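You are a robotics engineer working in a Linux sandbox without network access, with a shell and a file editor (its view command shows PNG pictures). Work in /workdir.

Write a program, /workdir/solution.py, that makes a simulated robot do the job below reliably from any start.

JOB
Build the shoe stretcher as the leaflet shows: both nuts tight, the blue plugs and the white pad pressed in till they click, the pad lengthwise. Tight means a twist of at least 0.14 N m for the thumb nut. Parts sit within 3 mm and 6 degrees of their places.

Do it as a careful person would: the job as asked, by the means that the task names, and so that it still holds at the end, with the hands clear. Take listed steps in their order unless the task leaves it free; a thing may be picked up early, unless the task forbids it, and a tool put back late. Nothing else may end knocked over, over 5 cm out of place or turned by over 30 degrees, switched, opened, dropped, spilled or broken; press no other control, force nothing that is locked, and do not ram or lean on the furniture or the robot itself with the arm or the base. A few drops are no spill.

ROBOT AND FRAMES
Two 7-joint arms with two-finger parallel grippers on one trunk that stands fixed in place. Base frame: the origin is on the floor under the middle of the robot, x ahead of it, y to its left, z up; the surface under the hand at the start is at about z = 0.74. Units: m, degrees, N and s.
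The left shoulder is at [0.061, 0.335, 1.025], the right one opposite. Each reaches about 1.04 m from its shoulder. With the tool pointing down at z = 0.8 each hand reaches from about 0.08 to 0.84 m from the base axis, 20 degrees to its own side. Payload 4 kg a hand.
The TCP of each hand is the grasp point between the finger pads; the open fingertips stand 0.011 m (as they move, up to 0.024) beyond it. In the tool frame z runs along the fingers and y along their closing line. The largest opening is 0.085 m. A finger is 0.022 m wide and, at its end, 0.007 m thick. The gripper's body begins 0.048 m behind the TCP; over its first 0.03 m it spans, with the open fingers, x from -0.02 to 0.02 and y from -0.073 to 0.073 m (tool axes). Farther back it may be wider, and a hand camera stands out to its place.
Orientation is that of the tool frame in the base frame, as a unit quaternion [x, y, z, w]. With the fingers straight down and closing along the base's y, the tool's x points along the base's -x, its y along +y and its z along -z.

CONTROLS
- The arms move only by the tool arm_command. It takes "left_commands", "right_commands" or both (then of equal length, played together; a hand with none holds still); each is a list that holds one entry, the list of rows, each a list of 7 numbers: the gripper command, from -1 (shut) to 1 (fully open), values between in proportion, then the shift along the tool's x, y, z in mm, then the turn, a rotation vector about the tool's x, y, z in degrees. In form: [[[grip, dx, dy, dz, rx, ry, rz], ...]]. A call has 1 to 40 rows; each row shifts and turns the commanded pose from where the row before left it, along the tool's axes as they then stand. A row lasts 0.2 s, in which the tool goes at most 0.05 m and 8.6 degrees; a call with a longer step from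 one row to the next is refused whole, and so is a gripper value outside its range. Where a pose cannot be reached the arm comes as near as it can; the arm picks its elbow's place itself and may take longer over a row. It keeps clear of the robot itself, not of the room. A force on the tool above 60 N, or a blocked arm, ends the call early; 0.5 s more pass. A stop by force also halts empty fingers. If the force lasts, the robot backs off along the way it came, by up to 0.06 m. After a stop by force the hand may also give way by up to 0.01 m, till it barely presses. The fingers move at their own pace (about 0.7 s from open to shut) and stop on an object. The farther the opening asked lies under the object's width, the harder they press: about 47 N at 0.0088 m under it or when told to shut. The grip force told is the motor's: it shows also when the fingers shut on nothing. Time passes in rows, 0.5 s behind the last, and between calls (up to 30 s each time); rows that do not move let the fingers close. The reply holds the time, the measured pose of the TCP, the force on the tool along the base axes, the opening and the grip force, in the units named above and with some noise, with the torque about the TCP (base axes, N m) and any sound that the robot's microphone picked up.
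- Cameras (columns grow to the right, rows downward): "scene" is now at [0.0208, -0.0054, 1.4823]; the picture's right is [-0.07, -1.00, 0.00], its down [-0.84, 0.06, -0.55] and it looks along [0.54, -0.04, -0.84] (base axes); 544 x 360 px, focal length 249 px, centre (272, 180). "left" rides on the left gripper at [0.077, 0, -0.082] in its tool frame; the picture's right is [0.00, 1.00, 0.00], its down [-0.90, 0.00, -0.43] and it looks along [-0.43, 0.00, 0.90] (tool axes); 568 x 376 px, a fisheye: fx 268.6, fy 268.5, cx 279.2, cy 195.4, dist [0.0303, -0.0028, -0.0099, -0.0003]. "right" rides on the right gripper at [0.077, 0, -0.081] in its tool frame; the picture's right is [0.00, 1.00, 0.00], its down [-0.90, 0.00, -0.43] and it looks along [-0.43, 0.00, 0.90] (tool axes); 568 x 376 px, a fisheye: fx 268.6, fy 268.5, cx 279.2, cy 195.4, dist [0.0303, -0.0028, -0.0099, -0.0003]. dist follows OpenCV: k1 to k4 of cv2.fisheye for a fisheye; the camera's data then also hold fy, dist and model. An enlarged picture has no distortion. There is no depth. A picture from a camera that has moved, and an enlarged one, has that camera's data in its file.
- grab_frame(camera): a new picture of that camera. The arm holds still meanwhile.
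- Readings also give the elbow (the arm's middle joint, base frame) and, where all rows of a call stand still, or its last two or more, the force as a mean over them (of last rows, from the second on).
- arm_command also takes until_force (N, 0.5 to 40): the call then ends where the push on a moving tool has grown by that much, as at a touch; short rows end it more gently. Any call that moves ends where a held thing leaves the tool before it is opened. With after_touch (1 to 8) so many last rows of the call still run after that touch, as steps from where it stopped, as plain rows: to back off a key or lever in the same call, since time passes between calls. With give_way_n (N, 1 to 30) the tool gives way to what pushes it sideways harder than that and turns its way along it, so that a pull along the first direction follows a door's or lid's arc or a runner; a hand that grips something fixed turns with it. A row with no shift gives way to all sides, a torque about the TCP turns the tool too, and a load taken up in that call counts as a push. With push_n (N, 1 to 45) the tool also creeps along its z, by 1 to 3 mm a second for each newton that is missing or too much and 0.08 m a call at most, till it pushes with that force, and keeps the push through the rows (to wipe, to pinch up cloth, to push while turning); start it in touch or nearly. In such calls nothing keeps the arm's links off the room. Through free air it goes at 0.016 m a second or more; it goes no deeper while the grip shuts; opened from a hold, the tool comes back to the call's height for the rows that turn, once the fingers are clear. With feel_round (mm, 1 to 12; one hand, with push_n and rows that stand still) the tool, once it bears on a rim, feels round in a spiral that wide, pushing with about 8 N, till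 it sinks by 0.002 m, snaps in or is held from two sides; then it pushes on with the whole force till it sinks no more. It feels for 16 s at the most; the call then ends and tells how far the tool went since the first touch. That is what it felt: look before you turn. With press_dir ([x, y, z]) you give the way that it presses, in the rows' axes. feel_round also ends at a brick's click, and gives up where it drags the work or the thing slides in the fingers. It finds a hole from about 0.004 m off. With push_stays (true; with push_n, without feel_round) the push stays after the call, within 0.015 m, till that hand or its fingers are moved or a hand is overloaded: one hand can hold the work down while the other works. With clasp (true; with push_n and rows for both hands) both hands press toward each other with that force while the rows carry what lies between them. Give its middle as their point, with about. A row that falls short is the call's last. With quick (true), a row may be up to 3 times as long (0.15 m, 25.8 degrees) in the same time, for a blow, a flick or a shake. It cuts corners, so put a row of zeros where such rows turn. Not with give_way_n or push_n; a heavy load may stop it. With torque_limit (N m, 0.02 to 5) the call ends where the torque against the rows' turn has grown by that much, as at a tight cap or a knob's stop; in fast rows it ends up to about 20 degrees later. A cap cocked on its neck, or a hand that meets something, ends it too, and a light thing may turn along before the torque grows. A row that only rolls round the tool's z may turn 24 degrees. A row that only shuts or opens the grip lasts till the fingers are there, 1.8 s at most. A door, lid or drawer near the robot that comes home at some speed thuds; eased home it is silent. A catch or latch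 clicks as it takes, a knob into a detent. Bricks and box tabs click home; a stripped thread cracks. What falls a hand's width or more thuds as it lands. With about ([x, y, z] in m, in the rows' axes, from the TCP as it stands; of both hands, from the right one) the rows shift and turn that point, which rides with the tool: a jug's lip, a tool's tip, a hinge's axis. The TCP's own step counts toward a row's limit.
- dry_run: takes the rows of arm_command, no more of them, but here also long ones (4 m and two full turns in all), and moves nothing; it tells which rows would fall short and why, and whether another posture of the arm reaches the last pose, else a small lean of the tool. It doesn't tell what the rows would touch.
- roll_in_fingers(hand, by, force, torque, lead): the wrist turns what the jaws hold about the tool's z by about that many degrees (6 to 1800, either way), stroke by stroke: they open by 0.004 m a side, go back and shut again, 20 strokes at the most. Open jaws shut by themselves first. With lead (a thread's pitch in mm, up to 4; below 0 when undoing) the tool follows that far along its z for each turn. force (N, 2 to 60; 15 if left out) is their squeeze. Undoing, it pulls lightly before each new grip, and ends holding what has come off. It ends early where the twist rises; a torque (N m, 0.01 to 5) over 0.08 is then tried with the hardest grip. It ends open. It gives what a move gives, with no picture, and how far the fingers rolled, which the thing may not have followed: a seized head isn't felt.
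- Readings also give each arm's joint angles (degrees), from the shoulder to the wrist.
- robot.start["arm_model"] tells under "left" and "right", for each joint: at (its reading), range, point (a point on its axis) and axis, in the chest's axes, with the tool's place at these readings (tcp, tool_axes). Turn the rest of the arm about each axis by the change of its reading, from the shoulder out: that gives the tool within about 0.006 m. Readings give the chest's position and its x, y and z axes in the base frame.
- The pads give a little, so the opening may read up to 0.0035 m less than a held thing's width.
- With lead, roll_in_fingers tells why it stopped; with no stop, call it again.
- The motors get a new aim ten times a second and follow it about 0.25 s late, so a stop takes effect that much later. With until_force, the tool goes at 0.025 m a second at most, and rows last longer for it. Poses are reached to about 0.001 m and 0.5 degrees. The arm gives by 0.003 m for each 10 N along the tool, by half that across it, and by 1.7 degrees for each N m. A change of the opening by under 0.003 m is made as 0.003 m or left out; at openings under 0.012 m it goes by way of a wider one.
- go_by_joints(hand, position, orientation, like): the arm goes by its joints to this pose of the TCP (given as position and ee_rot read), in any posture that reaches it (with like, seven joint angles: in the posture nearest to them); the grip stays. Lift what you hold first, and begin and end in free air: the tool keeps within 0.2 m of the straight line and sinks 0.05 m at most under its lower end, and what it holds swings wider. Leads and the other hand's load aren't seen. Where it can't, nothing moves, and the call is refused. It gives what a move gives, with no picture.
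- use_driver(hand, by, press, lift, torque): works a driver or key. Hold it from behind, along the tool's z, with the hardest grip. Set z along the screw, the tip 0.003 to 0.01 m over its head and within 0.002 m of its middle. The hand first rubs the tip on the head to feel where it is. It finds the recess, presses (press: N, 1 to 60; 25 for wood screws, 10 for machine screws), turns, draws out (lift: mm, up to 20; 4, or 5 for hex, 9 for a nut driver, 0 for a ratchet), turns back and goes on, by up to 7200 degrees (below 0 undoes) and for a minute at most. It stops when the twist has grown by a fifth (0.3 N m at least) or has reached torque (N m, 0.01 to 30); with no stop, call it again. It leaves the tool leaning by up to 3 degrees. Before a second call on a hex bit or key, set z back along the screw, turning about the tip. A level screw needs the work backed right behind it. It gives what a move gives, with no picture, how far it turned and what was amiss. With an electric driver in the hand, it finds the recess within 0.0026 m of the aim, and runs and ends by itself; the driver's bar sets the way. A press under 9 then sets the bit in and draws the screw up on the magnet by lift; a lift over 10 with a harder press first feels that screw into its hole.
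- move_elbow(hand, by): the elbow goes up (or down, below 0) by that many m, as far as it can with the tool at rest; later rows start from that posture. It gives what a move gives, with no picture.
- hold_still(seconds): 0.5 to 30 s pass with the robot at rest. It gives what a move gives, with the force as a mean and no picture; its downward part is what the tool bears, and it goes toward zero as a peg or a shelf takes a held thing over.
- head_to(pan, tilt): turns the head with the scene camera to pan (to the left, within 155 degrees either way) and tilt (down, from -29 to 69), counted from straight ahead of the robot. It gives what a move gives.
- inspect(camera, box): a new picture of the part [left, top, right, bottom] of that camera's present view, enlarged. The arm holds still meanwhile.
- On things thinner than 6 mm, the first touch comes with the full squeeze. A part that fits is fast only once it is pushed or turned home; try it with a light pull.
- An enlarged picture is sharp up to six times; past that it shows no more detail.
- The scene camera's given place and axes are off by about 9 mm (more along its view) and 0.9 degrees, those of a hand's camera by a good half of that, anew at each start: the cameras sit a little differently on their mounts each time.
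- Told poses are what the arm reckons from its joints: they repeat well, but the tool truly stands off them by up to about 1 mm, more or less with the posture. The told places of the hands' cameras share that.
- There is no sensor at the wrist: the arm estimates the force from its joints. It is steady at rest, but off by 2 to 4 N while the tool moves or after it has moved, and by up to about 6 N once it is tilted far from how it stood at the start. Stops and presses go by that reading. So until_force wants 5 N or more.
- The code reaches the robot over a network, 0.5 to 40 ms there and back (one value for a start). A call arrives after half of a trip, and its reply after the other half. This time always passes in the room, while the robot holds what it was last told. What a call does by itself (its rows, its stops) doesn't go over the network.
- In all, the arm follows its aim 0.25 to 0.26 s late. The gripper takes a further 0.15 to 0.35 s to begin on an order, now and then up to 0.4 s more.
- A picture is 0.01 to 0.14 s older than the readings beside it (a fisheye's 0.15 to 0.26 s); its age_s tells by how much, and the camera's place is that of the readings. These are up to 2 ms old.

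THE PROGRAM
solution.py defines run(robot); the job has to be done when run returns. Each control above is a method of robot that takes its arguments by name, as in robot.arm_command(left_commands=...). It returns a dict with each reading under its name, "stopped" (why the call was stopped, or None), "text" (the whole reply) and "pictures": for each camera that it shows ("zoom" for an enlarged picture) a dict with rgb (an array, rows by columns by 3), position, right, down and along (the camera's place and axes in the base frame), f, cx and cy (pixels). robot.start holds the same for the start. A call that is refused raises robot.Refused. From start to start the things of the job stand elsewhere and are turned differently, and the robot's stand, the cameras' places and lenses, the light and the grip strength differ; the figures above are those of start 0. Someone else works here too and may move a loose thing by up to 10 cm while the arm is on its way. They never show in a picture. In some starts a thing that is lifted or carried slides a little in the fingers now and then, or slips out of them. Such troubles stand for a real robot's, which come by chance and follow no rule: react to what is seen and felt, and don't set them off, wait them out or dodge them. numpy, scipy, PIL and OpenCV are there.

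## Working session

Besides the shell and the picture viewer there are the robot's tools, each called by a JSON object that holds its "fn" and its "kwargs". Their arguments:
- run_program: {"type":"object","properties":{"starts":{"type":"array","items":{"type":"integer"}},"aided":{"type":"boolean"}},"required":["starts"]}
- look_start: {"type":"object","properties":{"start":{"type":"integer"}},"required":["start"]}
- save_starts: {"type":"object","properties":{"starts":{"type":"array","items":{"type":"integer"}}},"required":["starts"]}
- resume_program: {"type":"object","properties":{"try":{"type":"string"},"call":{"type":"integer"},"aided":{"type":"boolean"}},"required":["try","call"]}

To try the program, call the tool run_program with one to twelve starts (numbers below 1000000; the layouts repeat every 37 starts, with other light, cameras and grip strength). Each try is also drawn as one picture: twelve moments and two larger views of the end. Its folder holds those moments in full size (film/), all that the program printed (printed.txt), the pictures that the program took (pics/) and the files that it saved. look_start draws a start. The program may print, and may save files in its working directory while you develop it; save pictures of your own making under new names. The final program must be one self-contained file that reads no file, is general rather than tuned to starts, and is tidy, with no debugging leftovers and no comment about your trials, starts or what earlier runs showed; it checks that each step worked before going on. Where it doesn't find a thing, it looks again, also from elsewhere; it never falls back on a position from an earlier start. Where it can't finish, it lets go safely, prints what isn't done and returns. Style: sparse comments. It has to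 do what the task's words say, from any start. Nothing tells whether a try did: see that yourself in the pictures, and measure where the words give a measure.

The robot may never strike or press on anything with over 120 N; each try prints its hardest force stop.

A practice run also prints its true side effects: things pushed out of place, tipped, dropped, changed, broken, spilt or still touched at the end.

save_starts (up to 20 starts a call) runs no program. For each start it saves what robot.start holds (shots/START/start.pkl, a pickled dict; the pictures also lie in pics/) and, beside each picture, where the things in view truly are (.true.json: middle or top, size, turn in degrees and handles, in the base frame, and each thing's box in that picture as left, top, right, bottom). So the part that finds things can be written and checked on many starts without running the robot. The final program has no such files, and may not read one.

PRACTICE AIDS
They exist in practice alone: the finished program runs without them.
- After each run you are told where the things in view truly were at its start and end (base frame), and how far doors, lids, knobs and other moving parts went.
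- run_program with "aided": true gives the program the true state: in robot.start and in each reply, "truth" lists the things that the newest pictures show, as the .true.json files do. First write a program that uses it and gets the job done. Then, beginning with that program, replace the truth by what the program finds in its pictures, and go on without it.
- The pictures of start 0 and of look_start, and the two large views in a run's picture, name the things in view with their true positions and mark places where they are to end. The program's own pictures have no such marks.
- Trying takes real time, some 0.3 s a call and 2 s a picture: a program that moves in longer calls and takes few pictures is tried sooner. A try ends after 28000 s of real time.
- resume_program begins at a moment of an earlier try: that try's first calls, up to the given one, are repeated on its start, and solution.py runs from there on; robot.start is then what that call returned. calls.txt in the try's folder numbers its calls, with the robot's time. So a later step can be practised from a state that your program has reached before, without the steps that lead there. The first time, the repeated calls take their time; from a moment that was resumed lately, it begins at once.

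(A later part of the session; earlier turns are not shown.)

```bash
cd /workdir && cat src/f_hand.py src/g_plan.py
```

```text
# ---------------------------------------------------------------- moving a hand

def lean_and_yaw(hand, T, roll):
    """Split an orientation into a lean from straight down and a yaw, unwound to suit wrist roll angle `roll`."""
    lean = swing(-Z, T[:3, 2])
    yaw = heading((inv(lean) @ T)[:3, 0])
    expected = heading(T[:3, 3] - WRIST * T[:3, 2] - shoulder(hand)) - SIDE[hand] * roll
    return rotvec(lean), expected + wrap(yaw - expected)


def between(A, B, step_mm, step_deg):
    far, turned = gap(A, B)
    count = int(max(far / step_mm, turned / step_deg)) + 1
    spin = rotvec(inv(A) @ B)
    return [shift(*(B[:3, 3] - A[:3, 3]) * t) @ A @ turn(spin, t) for t in np.arange(1, count + 1) / count]


class Hand:
    def __init__(self, robot, name):
        self.robot, self.name, self.reply = robot, name, robot.start
        self.aim, self.opening = self.pose, OPEN
        self.load, self.hold = None, None
        picture = robot.start["pictures"][name]
        self.lens = picture["f"], np.array([picture["cx"], picture["cy"]]), np.array(np.shape(picture["rgb"])[1::-1])
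        camera = self.told_camera(picture)
        tool = camera @ inv(CAMERA_AXES)
        tool[:3, 3] = self.reading("position") * 1000
        self.told_mount = self.mount = inv(tool) @ camera

    @staticmethod
    def told_camera(picture):
        along = unit(picture["along"])
        return frame(np.array(picture["position"]) * 1000, unit(np.cross(along, picture["right"])), along)

    def reading(self, what):
        return np.array(self.reply[f"{self.name}_{what}"], float)

    @property
    def pose(self):
        T = shift(*self.reading("position") * 1000)
        T[:3, :3] = Rotation.from_quat(self.reading("ee_rot")).as_matrix()
        return T

    @property
    def width(self):
        return float(self.reading("width")) * 1000

    def call(self, control, path=(), **arguments):
        """Use a control, keeping track of the commanded pose and the load; returns why the arm stopped, or None."""
        self.reply = getattr(self.robot, control)(**arguments)
        stopped = self.reply["stopped"]
        if path and not stopped:
            self.aim = path[-1]
        elif path and "row's line" in self.reply["text"]:
            nearest, way = min(path, key=lambda T: gap(T, self.pose)[0]), unit((path[-1] - self.aim)[:3, 3])
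            self.aim = shift(*way * (way @ (self.pose - nearest)[:3, 3])) @ nearest
        else:
            self.aim = self.pose
        if self.load:
            self.load.pose = self.pose @ self.hold
            if "left the tool" in (stopped or "") or self.width < max(self.opening + 0.7, 1.5):
                name, self.load = self.load.shape.name, None
                raise Trouble(f"the {name} slipped out of the fingers")
        return stopped

    def follow(self, poses, settle=0, **options):
        """Play the poses as rows, then `settle` rows that stand still."""
        grip = float(np.clip(self.opening / 42.5 - 1, -1, 1))
        poses = [*poses, *[poses[-1] if poses else self.aim] * settle]
        for first in range(0, len(poses), 40):
            path = poses[first:first + 40]
            steps = [inv(A) @ B for A, B in itertools.pairwise([self.aim, *path])]
            rows = [[grip, *S[:3, 3].round(5).tolist(), *rotvec(S).round(5).tolist()] for S in steps]
            if stopped := self.call("arm_command", () if "push_n" in options else path, **{f"{self.name}_commands": [rows]}, **options):
                return stopped
        return None

    def move(self, goal, step=30.0, settle=0, **options):
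        return self.follow(between(self.aim, goal, step, 8.0), settle, **options)

    def set_opening(self, opening, settle=1):
        self.opening = opening
        self.follow([], settle)

    def grasp(self, thing, hold, width):
        self.set_opening(max(width - 9, 0), 2)
        if abs(self.width - width) > 3.5 or self.width < 1.5:
            raise Trouble(f"the fingers missed the {thing.shape.name}")
        self.load, self.hold = thing, hold

    def release(self, room):
        self.load = None
        self.set_opening(min(self.width + room, OPEN), 2)

    def arc(self, start, goal, step=35.0):
        """Poses from start to goal that turn the way the wrist joint allows."""
        lean0, yaw0 = lean_and_yaw(self.name, start, self.reading("joint angles")[6])
        lean1, yaw1 = lean_and_yaw(self.name, goal, best_posture(self.name, goal)[6])
        count = int(max(gap(start, goal)[0] / step, (np.linalg.norm(lean1 - lean0) + abs(yaw1 - yaw0)) / 8)) + 1
        return [shift(*(start[:3, 3] * (1 - t) + goal[:3, 3] * t)) @ turn(lean0 * (1 - t) + lean1 * t)
                @ pointing_down([0, 0, 0], yaw0 * (1 - t) + yaw1 * t) for t in np.arange(1, count + 1) / count]

    def shoot(self, target, radius):
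        """An enlarged picture of the ball of this radius around target."""
        f, middle, size = self.lens
        c = apply(inv(self.pose @ self.mount), target)
        centre = middle + f * np.radians(angle(c, Z)) * unit(c[:2])
        half = max(f * np.arctan(radius / np.linalg.norm(c)), 30)
        centre = np.clip(centre, np.minimum(half, size / 2), np.maximum(size - half, size / 2))
        box = [int(v) for v in (*np.maximum(centre - half, 0), *np.minimum(centre + half, size))]
        picture = self.robot.inspect(camera=self.name, box=box)["pictures"]["zoom"]
        tool = self.told_camera(picture) @ inv(self.told_mount)
        return View(picture, tool @ self.mount, tool, OPEN if self.width > 84 else self.width)

    def find_mount(self):
        """Measure where the camera truly sits from how it sees the fingers."""
        self.set_opening(OPEN, 2)
        views = [self.shoot(apply(self.pose, [0, y, -6]), 27) for y in (-46, 46)]
        self.set_opening(30, 3)
        views.append(self.shoot(apply(self.pose, [0, 0, 4]), 36))
        self.set_opening(OPEN)
        for view in views:
            view.camera = self.mount
        offsets = grid(range(-14, 15, 2), range(-14, 15, 2), range(-27, 28, 3)) @ self.mount[:3, :3].T
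        ranked = offsets[np.argsort(-sweep(finger_outline, views, np.eye(4), offsets, 0.8))[:6]]
        T, share = max((refine(finger_outline, views, shift(*offset), (9, 9, 9, 2, 2, 2), (2, 1, 0.6, 0.3, 0.3))
                        for offset in ranked), key=lambda fit: fit[1])
        if share > 0.7:
            self.mount = inv(T) @ self.mount
        return share > 0.7


# ---------------------------------------------------------------- planning

# A grip, in the part's frame: the point between the pads, the closing line, the width, and how far the tips reach past the point.
Grip = collections.namedtuple("Grip", "point axis width depth")
Grasp = collections.namedtuple("Grasp", "cost hand thing pose hold width ready")
Step = collections.namedtuple("Step", "shape seat entry")

# The grip by which a part is fitted, from above.
FITTING_GRIP = {BAR: Grip((STUD_X, 0, 42), Y, 54, 20), SPINDLE: Grip((-25, 0, 0), Y, 8, 8), HEEL: Grip((2, 0, 27), Y, 55.7, 10),
                LEFT_TOE: Grip((56, 3.5, 19), Y, 39, 3), RIGHT_TOE: Grip((56, -3.5, 19), Y, 39, 3),
                SPACER: Grip((0, 0, 6.5), Y, 16, 5.5), PLATE: Grip((0, 0, 4.3), X, 22, 3.7), NUT: Grip((0, 0, 9), Y, 21.5, 7),
                PLUG: Grip((0, 0, 6), Y, 16, 4.5), PAD: Grip((0, 0, 6), X, 34, 4.5)}

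# Plugs and the pad lie so that one hand must take them by these grips and pass them to the other.
PASSING_GRIPS = {PLUG: [Grip((0, 0, -12), Y, 5, 6)], PAD: [Grip((0, 0, 3), Y, 19, 7), Grip((0, 0, 0), X, 34, 7)]}

# These serve only to carry a part to a better place.
SPARE_GRIPS = {SPINDLE: [Grip((x, 0, 0), Y, 8, 6) for x in (-55, 10, 45)], HEEL: [Grip((-2.5, 0, 27), X, 58, 10), Grip((0, 0, 23), Z, 46, 5)],
               LEFT_TOE: [Grip((56, 3.5, 17), Z, 34, 5)], RIGHT_TOE: [Grip((56, -3.5, 17), Z, 34, 5)],
               SPACER: [Grip((0, 0, 4), Z, 8, 5)], NUT: [Grip((0, 0, 6), Z, 12, 6)], PLATE: [Grip((0, 0, 4.3), Y, 70, 3.7)],
               PLUG: [Grip((0, 0, 4), Y, 16, 6), Grip((0, 0, 2), Z, 22, 6)]}

# The leaflet's steps: where each part sits on the bar, and how far above that it first meets its pins.
TOE_SEATS = {side: shift(STUD_X, STUD_Y * side, DECK) for side in (1, -1)}
STEPS = ([Step(SPINDLE, shift(-15.5, 0, 15), 14), Step(HEEL, shift(-75, 0, DECK), 24)]
         + [Step(shape, TOE_SEATS[side], STUD_TOP - DECK) for shape, side in ((LEFT_TOE, 1), (RIGHT_TOE, -1))]
         + [Step(SPACER, shift(STUD_X, STUD_Y * side, 38), 24) for side in (1, -1)] + [Step(PLATE, shift(STUD_X, 0, 46), 16)]
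         + [Step(NUT, shift(STUD_X, STUD_Y * side, 51), 11) for side in (1, -1)]
         + [Step(shape, TOE_SEATS[side] @ shift(SOCKETS[k][0], SOCKETS[k][1] * side, 34), 9)
            for shape, side, k in ((PLUG, 1, 0), (PLUG, 1, 1), (PLUG, -1, 1), (PAD, -1, 0))])
FOOTPRINT = np.concatenate([grid(range(-190, 50, 30), (-25, 25), [0]), grid(range(50, 211, 32), (-45, 0, 45), [0])])

BOX_MARGINS = np.array([0] * 6 + [3] * 6 + [4, 8, 8, 12, 12])


def box_gaps(T, width, points):
    """How far the points stay from each box of a hand at pose T."""
    boxes, points = gripper_boxes(width), apply(inv(T), points)
    points = points[(abs(points - [30, 0, -150]) < [125, 130, 230]).all(1)]
    outside = np.maximum(np.maximum(boxes[:, None, 0] - points, points - boxes[:, None, 1]), 0)
    return np.sqrt(np.square(outside).sum(2).min(1, initial=50.0 ** 2))


def hand_cloud(T, width):
    return apply(T, np.concatenate([grid(*(np.linspace(a, b, int((b - a) / (5 if high[2] > -40 else 12)) + 2) for a, b in zip(low, high)))
                                    for low, high in gripper_boxes(width)]))


class Obstacles:
    def __init__(self, world, left_out=(), extra=()):
        self.world = world
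        self.points = np.concatenate([np.zeros((1, 3)), *(thing.cloud for thing in world.others(*left_out)), *extra])

    def tree(self):
        return cKDTree(self.points)

    def clearance(self, T, width):
        corners = apply(T, np.array([grid(*box.T) for box in gripper_boxes(width)]))
        gaps = box_gaps(T, width, self.points)
        gaps[2:] = np.minimum(gaps[2:], 3 * (corners[2:, :, 2].min(1) - TABLE - BOX_MARGINS[2:] / 2))
        return min((gaps - BOX_MARGINS).min(), corners[..., 1].min() - self.world.table.min_bound[1] + 40)

    def load_clearance(self, shape, T):
        return self.tree.query(apply(T, shape.cloud[::3]), distance_upper_bound=50)[0].min()


def floor_room(world, left_out):
    """A function that tells how far points on the table are from all things and from where the stretcher will stand."""
    points = [thing.cloud for thing in world.others(*left_out)]
    points += [apply(bar.pose, FOOTPRINT) for bar in world.all(BAR) if bar.seat is not None]
    tree = cKDTree(np.unique((np.concatenate(points)[:, :2] / 5).round(), axis=0) * 5)
    return lambda spots: np.minimum(tree.query(spots[..., :2])[0], world.inside_table(spots) - 45)


def tool_on(grip, down, aside=0.0, depth=None):
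    """The tool's pose in the part's frame for a grip made along `down`."""
    return frame(grip.point, grip.axis, down) @ shift(aside, 0, (depth or grip.depth) - fingertip(grip.width))


def fitting_hold(shape):
    return inv(tool_on(FITTING_GRIP[shape], -Z))


def reach_down(grip, height, lean):
    """How far aside and how deep a leaning finger can cover a point at this height, or None."""
    sin, cos = abs(np.sin(np.radians(lean))), np.cos(np.radians(lean))
    for edge in (11, 8, 6, 4):
        depth = min(grip.depth, (height - edge * sin) / cos)
        if depth >= min(0.8 * grip.depth, 0.45 * edge):
            return -np.sign(lean) * (11 - edge), depth
    return None


def grasps(hands, thing):
    """All reachable grasps of a lying thing; `ready` ones need no setting down on the way."""
    shape, floor = thing.shape, max(thing.corners[:, 2].min(), TABLE - 0.5)
    grips = [(grip, True, (1, -1)) for grip in PASSING_GRIPS.get(shape, [])] + [(grip, False, (1, -1)) for grip in SPARE_GRIPS.get(shape, [])]
    if shape not in PASSING_GRIPS or thing.pose[2, 2] > 0.9:
        grips += [(FITTING_GRIP[shape], thing.pose[2, 2] > 0.9, [1]), (FITTING_GRIP[shape], False, [-1] * (len(shape.spins) == 1))]
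    for (grip, ready, signs), spin in itertools.product(grips, shape.spins):
        pose = thing.pose @ turn(Z, spin)
        up = pose[2, :3]
        if abs(up @ grip.axis) > 0.25 or (spin and grip.axis[2]):
            continue
        for sign, lean, tilt in itertools.product(signs, (0, 10, -10, 20, -20, 30, -30, 40, -40, 48, -48), (0, 5, -5, 10, -10, 15, -15)):
            slope = abs(np.sin(np.radians(tilt))) + abs(up @ grip.axis)
            place = reach_down(grip, apply(pose, grip.point)[2] - floor - 0.5 - slope * (grip.width + 12), lean)
            if place:
                down = apply(turn(grip.axis * sign, -lean), unit(grip.axis * (up @ grip.axis) - up))
                tool = tool_on(grip._replace(axis=grip.axis * sign), down, *place)
                T = pose @ turned(tool, np.array(grip.point), tool[:3, 0], [tilt])[0]
                for hand in hands:
                    cost = max(strain(hand.name, T), strain(hand.name, shift(0, 0, 110) @ T)) + abs(lean) / 8 + abs(tilt) / 1.5
                    if cost < np.inf:
                        yield Grasp(cost, hand, thing, T, inv(turn(Z, spin) @ tool), grip.width, ready and lean == 0)


def approach_room(obstacles, grasp):
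    """The best spare opening for a grasp, and what the tightness of the place costs."""
    for room, tightness in ((14, 0), (9, 2), (5, 6)):
        opening = min(grasp.width + room, OPEN)
        if min(obstacles.clearance(grasp.pose @ shift(0, 0, -back), opening) - back / 15 for back in (0, 25, 50)) > room / 4:
            return room, tightness
    return 0, np.inf


def cheapest(options, extra_cost, limit=400):
    """The option with the least first item plus extra cost, which is only worked out where it can matter."""
    best, lowest = None, np.inf
    for option in sorted(options, key=lambda option: option[0])[:limit]:
        if option[0] >= lowest:
            break
        cost = option[0] + extra_cost(option)
        if cost < lowest:
            best, lowest = option, cost
    return best


def stretch(hand, points):
    """A rough cost for working with the tool pointing down over these points."""
    span = np.linalg.norm((points - shoulder(hand))[..., :2], axis=-1)
    return np.where((span < 695) & (span > 290), (np.maximum(span - 600, 0) / 60) ** 2, np.inf)


def flat_poses(xs, ys, yaws):
    spins = np.array([turn(Z, yaw) for yaw in yaws])
    return (np.array([shift(*spot) for spot in grid(xs, ys, [TABLE])])[:, None] @ spins).reshape(-1, 4, 4)


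def apply_all(poses, points):
    return np.einsum("nij,kj->nki", poses[:, :3, :3], points) + poses[:, None, :3, 3]


def building_sites(world, bar):
    """Poses for the bar with room for the whole stretcher in reach of both hands, the best first."""
    poses = np.concatenate([[bar.pose], flat_poses(range(330, 660, 15), range(-250, 251, 25), range(0, 360, 10))])
    room = floor_room(world, [bar])(apply_all(poses, FOOTPRINT)).min(1)
    cost = np.where(room > 8, (np.maximum(60 - room, 0) / 12) ** 2, np.inf)
    cost += np.linalg.norm(poses[:, :3, 3] - bar.centre, axis=1) / 300 - poses[:, :3, 0] @ bar.pose[:3, 0]
    cost[0] -= 4
    for step in STEPS:
        spots = apply_all(poses, [apply(step.seat, FITTING_GRIP[step.shape].point)])[:, 0]
        side = sum(thing.centre[1] for thing in world.all(step.shape)) * (-1 if step.shape in PASSING_GRIPS else 1)
        cost += np.minimum(*(stretch(hand, spots) + 4 * (side * SIDE[hand] < 0) for hand in HANDS))
    return [poses[k] for k in np.argsort(cost)[:12] if cost[k] < np.inf]


def resting_places(world, thing, hands):
    """Free places for a part where one of these hands can take it from above, the best first."""
    lying = thing.shape.lying_on(-thing.pose[2, :3])
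    rests = [min(thing.shape.rests[-1 if thing.shape is SPINDLE else 0:], key=lambda rest: angle(rest[2, :3], lying[2, :3]))]
    if thing.shape not in PASSING_GRIPS and lying[2, 2] < 0.9:
        rests = [rest for rest in thing.shape.rests if 0.5 < rest[2, 2] - lying[2, 2] < 1.5]
    poses = np.concatenate([flat_poses(range(360, 700, 30), range(-510, 511, 30), range(0, 360, 30)) @ rest for rest in rests])
    box = grid(*zip(thing.shape.corners.min(0), thing.shape.centre, thing.shape.corners.max(0)))
    room = floor_room(world, [thing])(apply_all(poses, box[::2])).min(1)
    centres = apply_all(poses, [thing.shape.centre])[:, 0]
    cost = np.where(room > 20, (np.maximum(65 - room, 0) / 15) ** 2, np.inf) + np.linalg.norm(centres - thing.centre, axis=1) / 150
    cost += np.min([stretch(hand.name, centres) for hand in hands], 0) - np.einsum("nij,ij->n", poses[:, :3, :3], thing.pose[:3, :3]) / 10
    return [poses[k] for k in np.argsort(cost)[:60] if cost[k] < np.inf]


def meeting(world, giver, taker):
    """Tool poses for passing the giver's load to the taker's fitting grip, and the part's turn about its axis in that grip."""
    shape, side = giver.load.shape, SIDE[giver.name]
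    spots = grid(range(400, 581, 30), range(-180, 181, 30), [TABLE])
    room = np.minimum(floor_room(world, [giver.load])(spots), 90)
    spot = spots[np.argmax(room - np.linalg.norm(spots - [470, 0, TABLE], axis=1) / 4)]
    obstacles, options = Obstacles(world, [giver.load]), []
    for spin in shape.spins:
        across = giver.hold @ turn(Z, spin) @ inv(fitting_hold(shape))
        gaps = box_gaps(across, FITTING_GRIP[shape].width + 12, hand_cloud(np.eye(4), giver.width)) - BOX_MARGINS
        if gaps[2:].min() < 3 or gaps[:2].min() < 0.5:
            continue
        for height, lean, bearing, roll in itertools.product((90, 150), (0, 25, 45, 65, 90), (0, -25, 25), range(0, 360, 45)):
            T = turn(Z, bearing) @ turn(X, -side * lean) @ pointing_down([0, 0, 0], roll)
            T = shift(*spot + height * Z - apply(T @ giver.hold, shape.centre)) @ T
            U = T @ across
            if U[2, 2] < 0.2 and U[1, 2] * side > 0.3 and min(T[2, 0], U[2, 0]) > -0.75:
                cost = strain(giver.name, T) + strain(taker.name, U) + height / 50 - 2 * U[2, 0]
                options.append((cost, T, U, spin))

    def unfit(option):
        poses = [(hand, T @ shift(0, 0, back)) for hand, T in zip((giver, taker), option[1:3]) for back in (0, -70)]
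        return 0 if all(strain(hand.name, T) < 12 and obstacles.clearance(T, 60) > 15 for hand, T in poses) else np.inf

    best = cheapest(options, unfit)
    if not best:
        raise Trouble(f"the {shape.name} cannot be passed on")
    return best[1:]


def route(hand, goal, obstacles):
    """Poses that take the hand and its load to goal, no higher than needed."""
    start, options = hand.aim, []
    width = max(hand.width, hand.opening)

    def clearance(T):
        return min(obstacles.clearance(T, width), obstacles.load_clearance(hand.load.shape, T @ hand.hold) if hand.load else np.inf)

    for pull, height in itertools.product((0, 90, 200), (65, 95, 125, 165, 230, 340)):
        ends = [shift(*unit((shoulder(hand.name) - T[:3, 3]) * [1, 0.3, 0]) * pull * (T[0, 3] > 600)) @ T for T in (start, goal)]
        A, B = (shift(0, 0, max(TABLE + height - T[2, 3], 0)) @ T for T in ends)
        if strain(hand.name, B) == np.inf:
            continue
        up, over, down = between(start, A, 30, 8), hand.arc(A, B), between(B, goal, 30, 8)
        if max(strain(hand.name, T) for T in over[:-1] or over) == np.inf:
            continue
        worst = min(clearance(T) + max(0, 16 - min(gap(T, start)[0], gap(T, goal)[0]) / 3) for T in over)
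        worst = min([worst] + [clearance(T) + 14 for T in up + down])
        options.append((worst, up + [A] * (len(up) > 1) + over + [B] * (len(down) > 1) + down))
        if worst > 16:
            break
    worst, poses = max(options, key=lambda option: option[0], default=(0, None))
    if worst < 5:
        raise Trouble(f"the {hand.name} hand has no free way")
    return poses
```

```bash
cd /workdir && cat src/h_job.py; cat dev/rec.py dev/e4.py dev/e5.py build.sh resume.sh log.sh
```

```text
# ---------------------------------------------------------------- the job

def camera_over(hand, target, distance, yaw, slant=0.0):
    """The tool pose that puts the camera this far from target, looking down or slanted outward."""
    return pointing_down(target, yaw) @ turn(Y, 25.5 + slant) @ CAMERA_AXES @ shift(0, 0, -distance) @ inv(hand.mount)


class Builder:
    def __init__(self, robot):
        self.world = World()
        self.hands = [Hand(robot, name) for name in HANDS]
        self.unseen = set()

    @property
    def bar(self):
        return self.world.all(BAR)[0]

    def other(self, hand):
        return self.hands[hand is self.hands[0]]

    # ---- moving

    def travel(self, hand, goal, alone=True):
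        other = self.other(hand)
        if alone:
            self.park(other)
        obstacles = Obstacles(self.world, [hand.load], [hand_cloud(other.pose, other.width)])
        for _ in range(2):
            if hand.follow(route(hand, goal, obstacles), 3):
                raise Trouble(f"the {hand.name} arm was stopped on its way")
            dbg('   travel',hand.name,delta(goal,hand.pose),hand.reading('joint angles').round(),best_posture(hand.name,goal).round())
            if np.less(gap(hand.pose, goal), (2, 1)).all():
                return
            hand.aim = hand.pose
        raise Trouble(f"the {hand.name} arm fell short")

    def park(self, hand):
        home = camera_over(hand, [450, 500 * SIDE[hand.name], TABLE], 420, 0)
        if gap(hand.pose, home)[0] > 70:
            self.travel(hand, home, alone=False)

    # ---- looking

    def survey(self):
        views = []
        for hand in self.hands:
            home = camera_over(hand, [450, 450 * SIDE[hand.name], TABLE], 450, 0)
            raised = shift(0, 0, max(home[2, 3] - hand.pose[2, 3], 0)) @ hand.pose
            hand.follow(between(hand.pose, raised, 40, 8) + hand.arc(raised, home))
        for hand in self.hands:
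            calibrated = False
            for x, y in ((730, 450), (730, 150), (450, 150), (450, 450)):
                target = [x, y * SIDE[hand.name], TABLE]
                hand.follow(hand.arc(hand.aim, camera_over(hand, target, 450, 0), 45), 3)
                calibrated = calibrated or hand.find_mount()
                views.append(hand.shoot(target, 292))
            for view in views[-4:]:
                view.camera = view.tool @ hand.mount
        self.world.find_table(views)
        self.world.find_leaflet(views)
        self.world.discover(views)

    def look_around(self, target, distance=400, radius=240, yaws=(0, 30, -30)):
        """A wide picture of a place, by which the world is brought up to date."""
        obstacles = Obstacles(self.world)
        options = [(strain(hand.name, T) + abs(slant) / 5 + gap(hand.pose, T)[0] / 100, hand, T)
                   for hand, yaw, slant in itertools.product(self.hands, yaws, (-15, 0, 15, 30, 45)) if not hand.load
                   for T in [camera_over(hand, target, distance, yaw, slant)]]
        best = cheapest(options, lambda option: 0 if obstacles.clearance(option[2], OPEN) > 20 else np.inf)
        if not best:
            raise Trouble("no hand can look there")
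        _, hand, T = best
        hand.opening = OPEN
        self.travel(hand, T)
        view = hand.shoot(target, radius)
        self.world.update([view])
        return view

    def look_at(self, hand, thing):
        """Measure a lying thing from close by."""
        view = hand.shoot(thing.centre if thing.shape.radius < 100 else apply(hand.pose, [30, 0, 70]), min(thing.shape.radius + 16, 130))
        if not self.world.confirm(thing, [view]):
            raise Trouble(f"the {thing.shape.name} is not where it was")

    def measure_hold(self, hand):
        """Measure how the load sits in the fingers."""
        shape = hand.load.shape
        centre = apply(hand.hold, shape.centre)
        target, radius = (centre, shape.radius + 9) if shape.radius < 50 else ([45, 0, centre[2]], 70)
        view = hand.shoot(apply(hand.pose, target), radius)
        view.camera, view.tool = hand.mount, np.eye(4)
        outline, pivot = outline_of(shape), np.array([0, 0, fingertip(hand.width) - 5])
        kept = refine(outline, [view], hand.hold, (1.5, 0.5, 0.03, 0.1, 0.1, 1), (2, 1, 0.7, 0.5), pivot)
        slid = best_fit(outline, [view], turned(hand.hold, pivot, Y, range(-24, 25, 4)), grid(range(-9, 10), [0], range(0, 10)),
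                        0.7, (3, 0.5, 0.3, 0.3, 6, 2), pivot=pivot)
        dbg('hold',shape.name,view.n,'kept',delta(hand.hold,kept[0],pivot),round(kept[1],2),'slid',delta(hand.hold,slid[0],pivot),round(slid[1],2))
        hold, share = slid if slid[1] > kept[1] + 0.12 else kept
        if share > 0.4:
            hand.hold = hold
            hand.load.pose = hand.pose @ hold

    def measure_work(self, hand, target, radius):
        view = hand.shoot(target, radius)
        outline = outline_of_work(self.world.work, self.world.others(*self.world.work))
        T, share = best_fit(outline, [view], turned(self.bar.pose, target, Z, (-3, -1.5, 0, 1.5, 3)), grid(range(-6, 7), range(-6, 7), [0]),
                            1, (3, 3, 0.1, 0.02, 0.02, 2), 1, target)
        dbg('work',view.n,delta(self.bar.pose,T,target),round(share,2))
        if share < 0.4:
            raise Trouble("the bar is not where it was")
        self.world.put_work(T)

    # ---- taking and putting down

    def pick(self, grasp):
        hand, thing = grasp.hand, grasp.thing
        hand.opening = min(grasp.width + 30, OPEN)
        self.travel(hand, grasp.pose @ shift(0, 0, -65 if thing.shape is BAR else -50))
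        before = thing.pose
        self.look_at(hand, thing)
        grasp = grasp._replace(pose=thing.pose @ inv(before) @ grasp.pose)
        room, tightness = approach_room(Obstacles(self.world, [thing]), grasp)
        if tightness == np.inf:
            raise Trouble(f"the {thing.shape.name} is hemmed in")
        hand.opening = min(grasp.width + room, OPEN)
        hand.move(grasp.pose @ shift(0, 0, -48), settle=2)
        hand.move(grasp.pose, 5, 2, until_force=9)
        dbg('pick',hand.name,thing.shape.name,thing.centre,'lean',angle(grasp.pose[:3,2],-Z).round(),grasp.ready,room,delta(grasp.pose,hand.pose),hand.reply['stopped'])
        if gap(hand.pose, grasp.pose)[0] > 2.5:
            raise Trouble(f"the fingers met something over the {thing.shape.name}")
        hand.grasp(thing, inv(hand.pose) @ grasp.pose @ grasp.hold, grasp.width)
        hand.move(shift(0, 0, 25) @ hand.aim, 10)

    def put_down(self, hand, places):
        thing, obstacles = hand.load, Obstacles(self.world, [hand.load])
        place = self.first_place(hand, hand.hold, hand.width, places, obstacles)
        if place is None:
            raise Trouble(f"there is no place for the {thing.shape.name}")
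        self.travel(hand, shift(0, 0, 20) @ place @ inv(hand.hold))
        self.measure_hold(hand)
        hand.move(shift(0, 0, -0.5) @ place @ inv(hand.hold), 3, 1, until_force=9)
        hand.release(14)
        hand.move(hand.aim @ shift(0, 0, -55), 20)

    @staticmethod
    def first_place(hand, hold, width, places, obstacles):
        for place in places:
            T = place @ inv(hold)
            if T[2, 2] < -0.55 and max(strain(hand.name, T), strain(hand.name, shift(0, 0, 110) @ T)) < 8:
                if obstacles.clearance(T, min(width + 14, OPEN)) > 4:
                    return place
        return None

    def plan_grasp(self, things, usable, places):
        """The best grasp of one of these things that is usable as it is, or else lets the thing be put down in a better place."""
        obstacles = {thing: Obstacles(self.world, [thing]) for thing in things}
        places = functools.cache(places)
        options = [grasp if grasp.ready and usable(grasp) else grasp._replace(cost=grasp.cost + 12, ready=False)
                   for thing in things for grasp in grasps(self.hands, thing)]

        def extra_cost(grasp):
            cost = approach_room(obstacles[grasp.thing], grasp)[1]
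            if cost < np.inf and not grasp.ready:
                if self.first_place(grasp.hand, grasp.hold, grasp.width, places(grasp.thing), obstacles[grasp.thing]) is None:
                    return np.inf
            return cost

        grasp = cheapest(options, extra_cost)
        if not grasp:
            raise Trouble(f"no grasp reaches the {things[0].shape.name}")
        return grasp

    def seat_poses(self, hand, step, hold):
        """The ways a hand can bring a part so held onto its seat, as (cost, seat)."""
        for spin in step.shape.spins:
            seat = step.seat @ turn(Z, spin)
            T = self.bar.pose @ seat @ inv(hold)
            cost = max(strain(hand.name, T), strain(hand.name, shift(0, 0, step.entry + 35) @ T))
            if cost < np.inf:
                yield cost + 2 * (T[:3, 0] @ self.bar.pose[:3, 0]), seat

    def fetch(self, step):
        """Get a part for this step into a hand that can fit it."""
        shape = step.shape
        fitters = [hand for hand in self.hands if any(self.seat_poses(hand, step, fitting_hold(shape)))]
        takers = [self.other(hand) for hand in fitters] if shape in PASSING_GRIPS else fitters
        for _ in range(4):
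            grasp = self.plan_grasp(self.world.loose(shape), lambda grasp: grasp.hand in takers,
                                    lambda thing: resting_places(self.world, thing, takers))
            places = [] if grasp.ready else resting_places(self.world, grasp.thing, takers)
            self.pick(grasp)
            if grasp.ready:
                return self.pass_over(grasp.hand) if shape in PASSING_GRIPS else grasp.hand
            self.put_down(grasp.hand, places)
        raise Trouble(f"the {shape.name} cannot be taken the right way")

    def pass_over(self, giver):
        taker, thing = self.other(giver), giver.load
        width = FITTING_GRIP[thing.shape].width
        T, _, spin = meeting(self.world, giver, taker)
        self.travel(giver, T)
        self.measure_hold(giver)
        hold = fitting_hold(thing.shape)
        thing.pose = thing.pose @ turn(Z, spin)
        taker.opening = width + 30
        self.travel(taker, thing.pose @ inv(hold) @ shift(0, 0, -70), alone=False)
        taker.move(thing.pose @ inv(hold) @ shift(0, 0, -22), 15, 3)
        view = taker.shoot(thing.centre, thing.shape.radius + 12)
        pose, share = best_fit(outline_of(thing.shape), [view], [thing.pose], grid(range(-5, 6), range(-5, 6), [0]) @ taker.pose[:3, :3].T,
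                               0.7, (0.7, 0.7, 0.7, 0.3, 0.3, 0.3))
        dbg('pass',view.n,(taker.pose[:3,:3].T@(pose-thing.pose)[:3,3]).round(1),round(share,2),T[:3,2].round(1),taker.pose[:3,2].round(1))
        taker.set_opening(width + 12)
        taker.move(pose @ inv(hold), 4, 2, until_force=9)
        taker.grasp(thing, inv(taker.pose) @ pose, width)
        dbg('both',taker.width,giver.width,taker.reading('force'),delta(pose@inv(hold),taker.pose))
        giver.release(16)
        giver.move(giver.aim @ shift(0, 0, -70), 15)
        return taker

    def place_bar(self):
        bar = self.bar
        sites = building_sites(self.world, bar)
        if not sites:
            raise Trouble("there is no room to build")
        dbg('site',sites[0][:2,3],heading(sites[0][:3,0]))
        if gap(sites[0], bar.pose) > (0.1, 0.1):
            grasp = self.plan_grasp([bar], lambda grasp: False, lambda thing: sites)
            self.pick(grasp)
            self.put_down(grasp.hand, sites)
            grasp.hand.set_opening(OPEN, 3)
            self.look_at(grasp.hand, bar)
        bar.seat = np.eye(4)

    # ---- fitting

    def fit(self, step):
        hand = self.fetch(step)
        thing = hand.load
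        _, seat = min(self.seat_poses(hand, step, hand.hold), key=lambda option: option[0])

        def over(height):
            return self.bar.pose @ shift(0, 0, height) @ seat @ inv(hand.hold)

        self.travel(hand, over(step.entry + 14))
        self.measure_hold(hand)
        self.measure_work(hand, apply(hand.pose, [25, 0, hand.pose[2, 3] - TABLE - 20]), 85)
        hand.move(over(step.entry + 3), 5, 2)
        hand.move(over(step.entry - 7), 1.5, 1, until_force=8)
        dbg('enter',step.shape.name,delta(over(step.entry),hand.pose),hand.reading('force'),hand.reply['stopped'] and 'stop',sounds(hand))
        if step.shape is NUT or step.shape in PASSING_GRIPS:
            return hand
        hand.move(over(-1), 4, 1, until_force=22)
        dbg('fit',step.shape.name,delta(over(0),hand.pose),hand.reading('force'),hand.reply['stopped'] and 'stop',sounds(hand))
        hand.release(6)
        thing.seat = step.seat
        self.world.put_work(self.bar.pose)
        hand.move(shift(0, 0, 50) @ hand.aim, 15)



import pickle as _pk, builtins as _b
np.set_printoptions(precision=2, suppress=True, linewidth=200)
def dbg(*a):
    with open('out.txt', 'a') as f:
        _b.print(*a, file=f)
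_N = [0]
_shoot = Hand.shoot
def _rec_shoot(self, target, radius):
    v = _shoot(self, target, radius)
    _N[0] += 1; v.n = _N[0]
    with open('views.pkl', 'ab') as f:
        _pk.dump(dict(n=v.n, hand=self.name, f=v.f, cx=v.centre[0] + .5, cy=v.centre[1] + .5, camera=v.camera, tool=v.tool, width=v.width, target=np.array(target), radius=radius, mount=self.mount, q=self.reading('joint angles')), f)
    return v
Hand.shoot = _rec_shoot
def delta(A,B,p=None):
    p=A[:3,3] if p is None else p
    D=B@inv(A); return np.concatenate([apply(D,p)-p,rotvec(D)]).round(1).tolist()
def sounds(h):
    return [l for l in h.reply['text'].split('\n') if not l.startswith(('left_','right_','chest','head','clock','left joints','right joints','stopped in'))]
import time as _time
_T0=_time.time(); _CALLS=[0]
class Counted:
    def __init__(s,r): s.r=r
    def __getattr__(s,n):
        a=getattr(s.r,n)
        if n in ('start','Refused'): return a
        def f(**k):
            _CALLS[0]+=1; return a(**k)
        return f
SHAPES={s.name:s for s in (*KIT,*FIXTURES)}
def checkpoint(b,tag):
    th=b.world.things
    st=dict(calls=_CALLS[0],things=[(t.shape.name,t.pose,t.seat) for t in th],table=b.world.table.points[b.world.table.vertices],
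            hands=[dict(aim=h.aim,opening=h.opening,hold=h.hold,mount=h.mount,told_mount=h.told_mount,lens=h.lens,load=th.index(h.load) if h.load else None) for h in b.hands])
    _pk.dump(st,open(f'ck_{tag}.pkl','wb')); dbg('== checkpoint',tag,'call',_CALLS[0],f'{_time.time()-_T0:.0f}s')
def restore(robot,blob):
    import base64
    st=_pk.loads(base64.b64decode(blob)); _CALLS[0]=st['calls']
    init=Hand.__init__
    def lite(h,robot,name): h.robot,h.name,h.reply=robot,name,robot.start
    Hand.__init__=lite; b=Builder(robot); Hand.__init__=init
    for n,p,s in st['things']:
        t=Thing(SHAPES[n],p); t.seat=s; b.world.things.append(t)
    b.world.table=ConvexHull(st['table'])
    for h,d in zip(b.hands,st['hands']):
        h.__dict__.update(d); h.load=None if d['load'] is None else b.world.things[d['load']]
    return b
def run(robot):
    b=Builder(Counted(robot)); b.survey(); dbg([s.name for s in b.world.missing()]); checkpoint(b,'survey')
    b.place_bar()
    for k,step in enumerate(STEPS[:7]):
        checkpoint(b,k); b.fit(step)
    for k in (9,12):
        h=b.fit(STEPS[k]); h.load.seat=STEPS[k].seat; h.release(6); h.move(shift(0,0,50)@h.aim)
def run(robot):
    b=restore(Counted(robot),BLOB); L,R=b.hands
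    for h in b.hands: h.aim=h.pose
    step=STEPS[2]; hand=b.fetch(step)
    over=lambda height: b.bar.pose @ shift(0, 0, height) @ step.seat @ inv(hand.hold)
    b.travel(hand,over(72)); b.measure_hold(hand); b.measure_work(hand, apply(hand.pose, [25, 0, hand.pose[2, 3] - TABLE - 20]), 85)
    p=apply(b.bar.pose,[90,24,45]); b.travel(L,camera_over(L,p,330,-125,68),alone=False)
    hand.move(over(61),5,2); checkpoint(b,'toe'); L.shoot(p,70)
    B=b.bar.pose[:3,:3]
    for h in (55,50,46,43,41,39,37,35,33,30,27):
        hand.move(over(h),1.5,2)
        dbg(h,(B.T@(hand.pose-over(h))[:3,3]).round(1),(B.T@rotvec(hand.pose@inv(over(h)))).round(1),(B.T@hand.reading('force')).round(1),(B.T@hand.reading('torque')).round(2))
        if h in (43,35): L.shoot(p,70)
        if hand.reading('force')[2]>18: break
    L.shoot(p,70); R.shoot(apply(hand.load.pose,[0,0,34]),25)
#!/bin/bash
# build.sh [dev files...]  -> solution.py
cd /workdir; cat src/*.py "$@" > solution.py; python3 -m py_compile solution.py && wc -l solution.py
#!/bin/bash
# resume.sh RUNDIR TAG body.py : body defines run(robot) and may use restore(Counted(robot),BLOB)
cd /workdir; echo "BLOB='$(base64 -w0 $1/ck_$2.pkl)'" > /tmp/blob.py; ./build.sh dev/rec.py /tmp/blob.py $3; grep "checkpoint $2 " $1/out.txt
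#!/bin/bash
# log.sh RUNDIR [grep pattern] : compact out.txt
grep -E "${2:-.}" $1/out.txt | sed -E 's/-0\.0([],])/0\1/g; s/\.0([],])/\1/g; s/, / /g; s/stretcher //; s/ +/ /g' | cut -c1-${W:-170}
```

```bash
cd /workdir && ./log.sh runs/016_start0; ls runs/016_start0 runs; cat dev/show.py dev/tools.py; cat runs/016_start0/printed.txt | tail -20
```

```text
 travel left [1.4 -0.5 0.7 0.2 0 -0.2] [ 30. -7. 62. 112. -9. 50. 37.] [-119. 24. -107. 111. 21. 53. 6.]
 travel right [0.2 0.1 -0.1 -0.1 0.1 0.1] [ 23. 55. 37. 68. -32. 67. 108.] [ 0. 52. -13. 67. 11. 62. 81.]
confirm left toe half 1 [-1.2 0.2 0 0 0 0.2] 0.74
pick right left toe half [ 660.21 -274.43 757.06] lean 0.0 True 14 [0.3 0.3 -0.4 -0.1 0.2 0] None
 travel right [0.2 -0.3 -0.8 0 -0.1 -0.1] [ 55. 43. 35. 88. -27. 59. 97.] [ 26. 40. -15. 87. 12. 55. 65.]
hold left toe half 2 kept [-0.2 0.3 0 0 0 0.3] 0.78 slid [-0.4 0.3 1.1 0 0.2 0.3] 0.79
work 3 [-0.2 1.6 0 0 0 0.7] 0.75
 travel left [-34.7 3.2 0.7 0.6 -0.6 1.4] [-18. 107. -92. 22. 14. 118. 106.] [0. 0. 0. 0. 0. 0. 0.]
 travel left [-38.6 2 10.9 0.1 0.2 0.6] [-19. 105. -82. 24. 5. 117. 107.] [0. 0. 0. 0. 0. 0. 0.]
runs:
002_start1
003_start0
004_start0
005_start0
006_start0
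007_start10
007_start12
007_start14
007_start3
007_start8
007_start9
008_start0
009_start0
010_start17
010_start19
010_start2
010_start3
010_start5
011_start1
011_start11
011_start13
011_start14
011_start16
011_start2
011_start4
011_start5
011_start6
011_start7
012_start0
013_start0
014_start0
015_start0
016_start0

runs/016_start0:
calls.txt
film
film.png
out.txt
pics
printed.txt
solution.py
views.pkl
exec(open('/workdir/dev/tools.py').read())
V=Views(sys.argv[1]); size=int(os.environ.get('S',400))
sheet([overlay(V[int(n)],[],size=size) for n in sys.argv[2:]],W=1650)
import glob,pickle,os,sys
for _f in sorted(glob.glob('/workdir/src/*.py')): exec(compile(open(_f).read(),_f,'exec'))
np.set_printoptions(precision=2,suppress=True,linewidth=200)
class Views(dict):
    def __init__(s,d):
        s.files=sorted(glob.glob(d+'/pics/*zoom.png'),key=lambda f:int(os.path.basename(f).split('_')[0])); s.meta={}
        with open(d+'/views.pkl','rb') as f:
            while True:
                try: m=pickle.load(f)
                except EOFError: break
                s.meta[m['n']]=m
        s.files=s.files[-len(s.meta):]
    def __missing__(s,n):
        m=s.meta[n]; v=View(dict(m,rgb=cv2.imread(s.files[n-1])[...,::-1].copy()),m['camera'],m['tool'],m['width']); v.m=m; v.n=n
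        return v
def rect(v,T,ax,lim,at,k=6,g=10):
    (a0,a1),(b0,b1)=lim
    A,B=np.meshgrid(np.arange(a0,a1,1/k),np.arange(b1,b0,-1/k))
    P=np.zeros(A.shape+(3,)); i,j='xyz'.index(ax[0]),'xyz'.index(ax[1]); P[...,i]=A;P[...,j]=B;P[...,3-i-j]=at
    u=v.project(apply(T,P)).astype(np.float32); im=cv2.remap(v.rgb,u,None,cv2.INTER_CUBIC); o=im.copy()
    for a in range(int(np.ceil(a0/g))*g,int(a1),g): cv2.line(o,(int(round((a-a0)*k)),0),(int(round((a-a0)*k)),9999),(0,255,0),1)
    for b in range(int(np.ceil(b0/g))*g,int(b1),g): cv2.line(o,(0,int(round((b1-b)*k))),(9999,int(round((b1-b)*k))),(0,255,0),1)
    im=cv2.addWeighted(im,0.7,o,0.3,0)
    for a in range(int(np.ceil(a0/g))*g,int(a1),g): cv2.putText(im,str(a),(int((a-a0)*k)+1,10),0,0.35,(255,255,0))
    for b in range(int(np.ceil(b0/g))*g,int(b1),g): cv2.putText(im,str(b),(0,int((b1-b)*k)-1),0,0.35,(255,255,0))
    cv2.putText(im,f'{v.n} {ax} {at}',(25,im.shape[0]-5),0,0.45,(255,255,255))
    return im
def sheet(ims,out='/workdir/v/a.png',W=1700):
    x=y=h=0;pos=[]
    for i in ims:
        if x+i.shape[1]>W and x: x=0;y+=h;h=0
        pos.append((x,y)); x+=i.shape[1]+3; h=max(h,i.shape[0]+3)
    M=np.zeros((y+h,max(p[0]+i.shape[1] for p,i in zip(pos,ims)),3),np.uint8)
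    for (x,y),i in zip(pos,ims): M[y:y+i.shape[0],x:x+i.shape[1]]=i
    cv2.imwrite(out,M[...,::-1])
def at(x,y,yaw,z=TABLE): return shift(x,y,z)@turn(Z,yaw)
def overlay(v,items,crop=None,size=420,screens=()):
    im=v.rgb
    if crop is None: x0=y0=0; k=size/568
    else:
        u=v.project(apply(items[0][1],items[0][0].corners)); c=(u.min(0)+u.max(0))/2; h=min(np.ptp(u,axis=0).max()/2*crop,284); c=np.clip(c,h,568-h); x0,y0=c-h; k=size/2/h
    im=cv2.warpAffine(im,np.array([[k,0,-x0*k],[0,k,-y0*k]]),(size,size),flags=cv2.INTER_CUBIC)
    for sh,T in items:
        for tone,e in outline_of(sh,screens)(v,T):
            for u in v.project(apply(T,e[:,0])): cv2.circle(im,tuple(((u-[x0,y0])*k*16).round().astype(int)),10,(0,255,0) if tone!='dark' else (255,0,255),-1,cv2.LINE_AA,4)
    cv2.putText(im,str(getattr(v,'n','')),(3,14),0,0.5,(255,255,0))
    return im
Traceback (most recent call last):
  File "solution.py", line 1422, in run
    p=apply(b.bar.pose,[90,24,45]); b.travel(L,camera_over(L,p,330,-125,68),alone=False)
                                    ~~~~~~~~^^^^^^^^^^^^^^^^^^^^^^^^^^^^^^^^^^^^^^^^^^^^
  File "solution.py", line 1143, in travel
    raise Trouble(f"the {hand.name} arm fell short")
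<run_path>.Trouble: the left arm fell short
```

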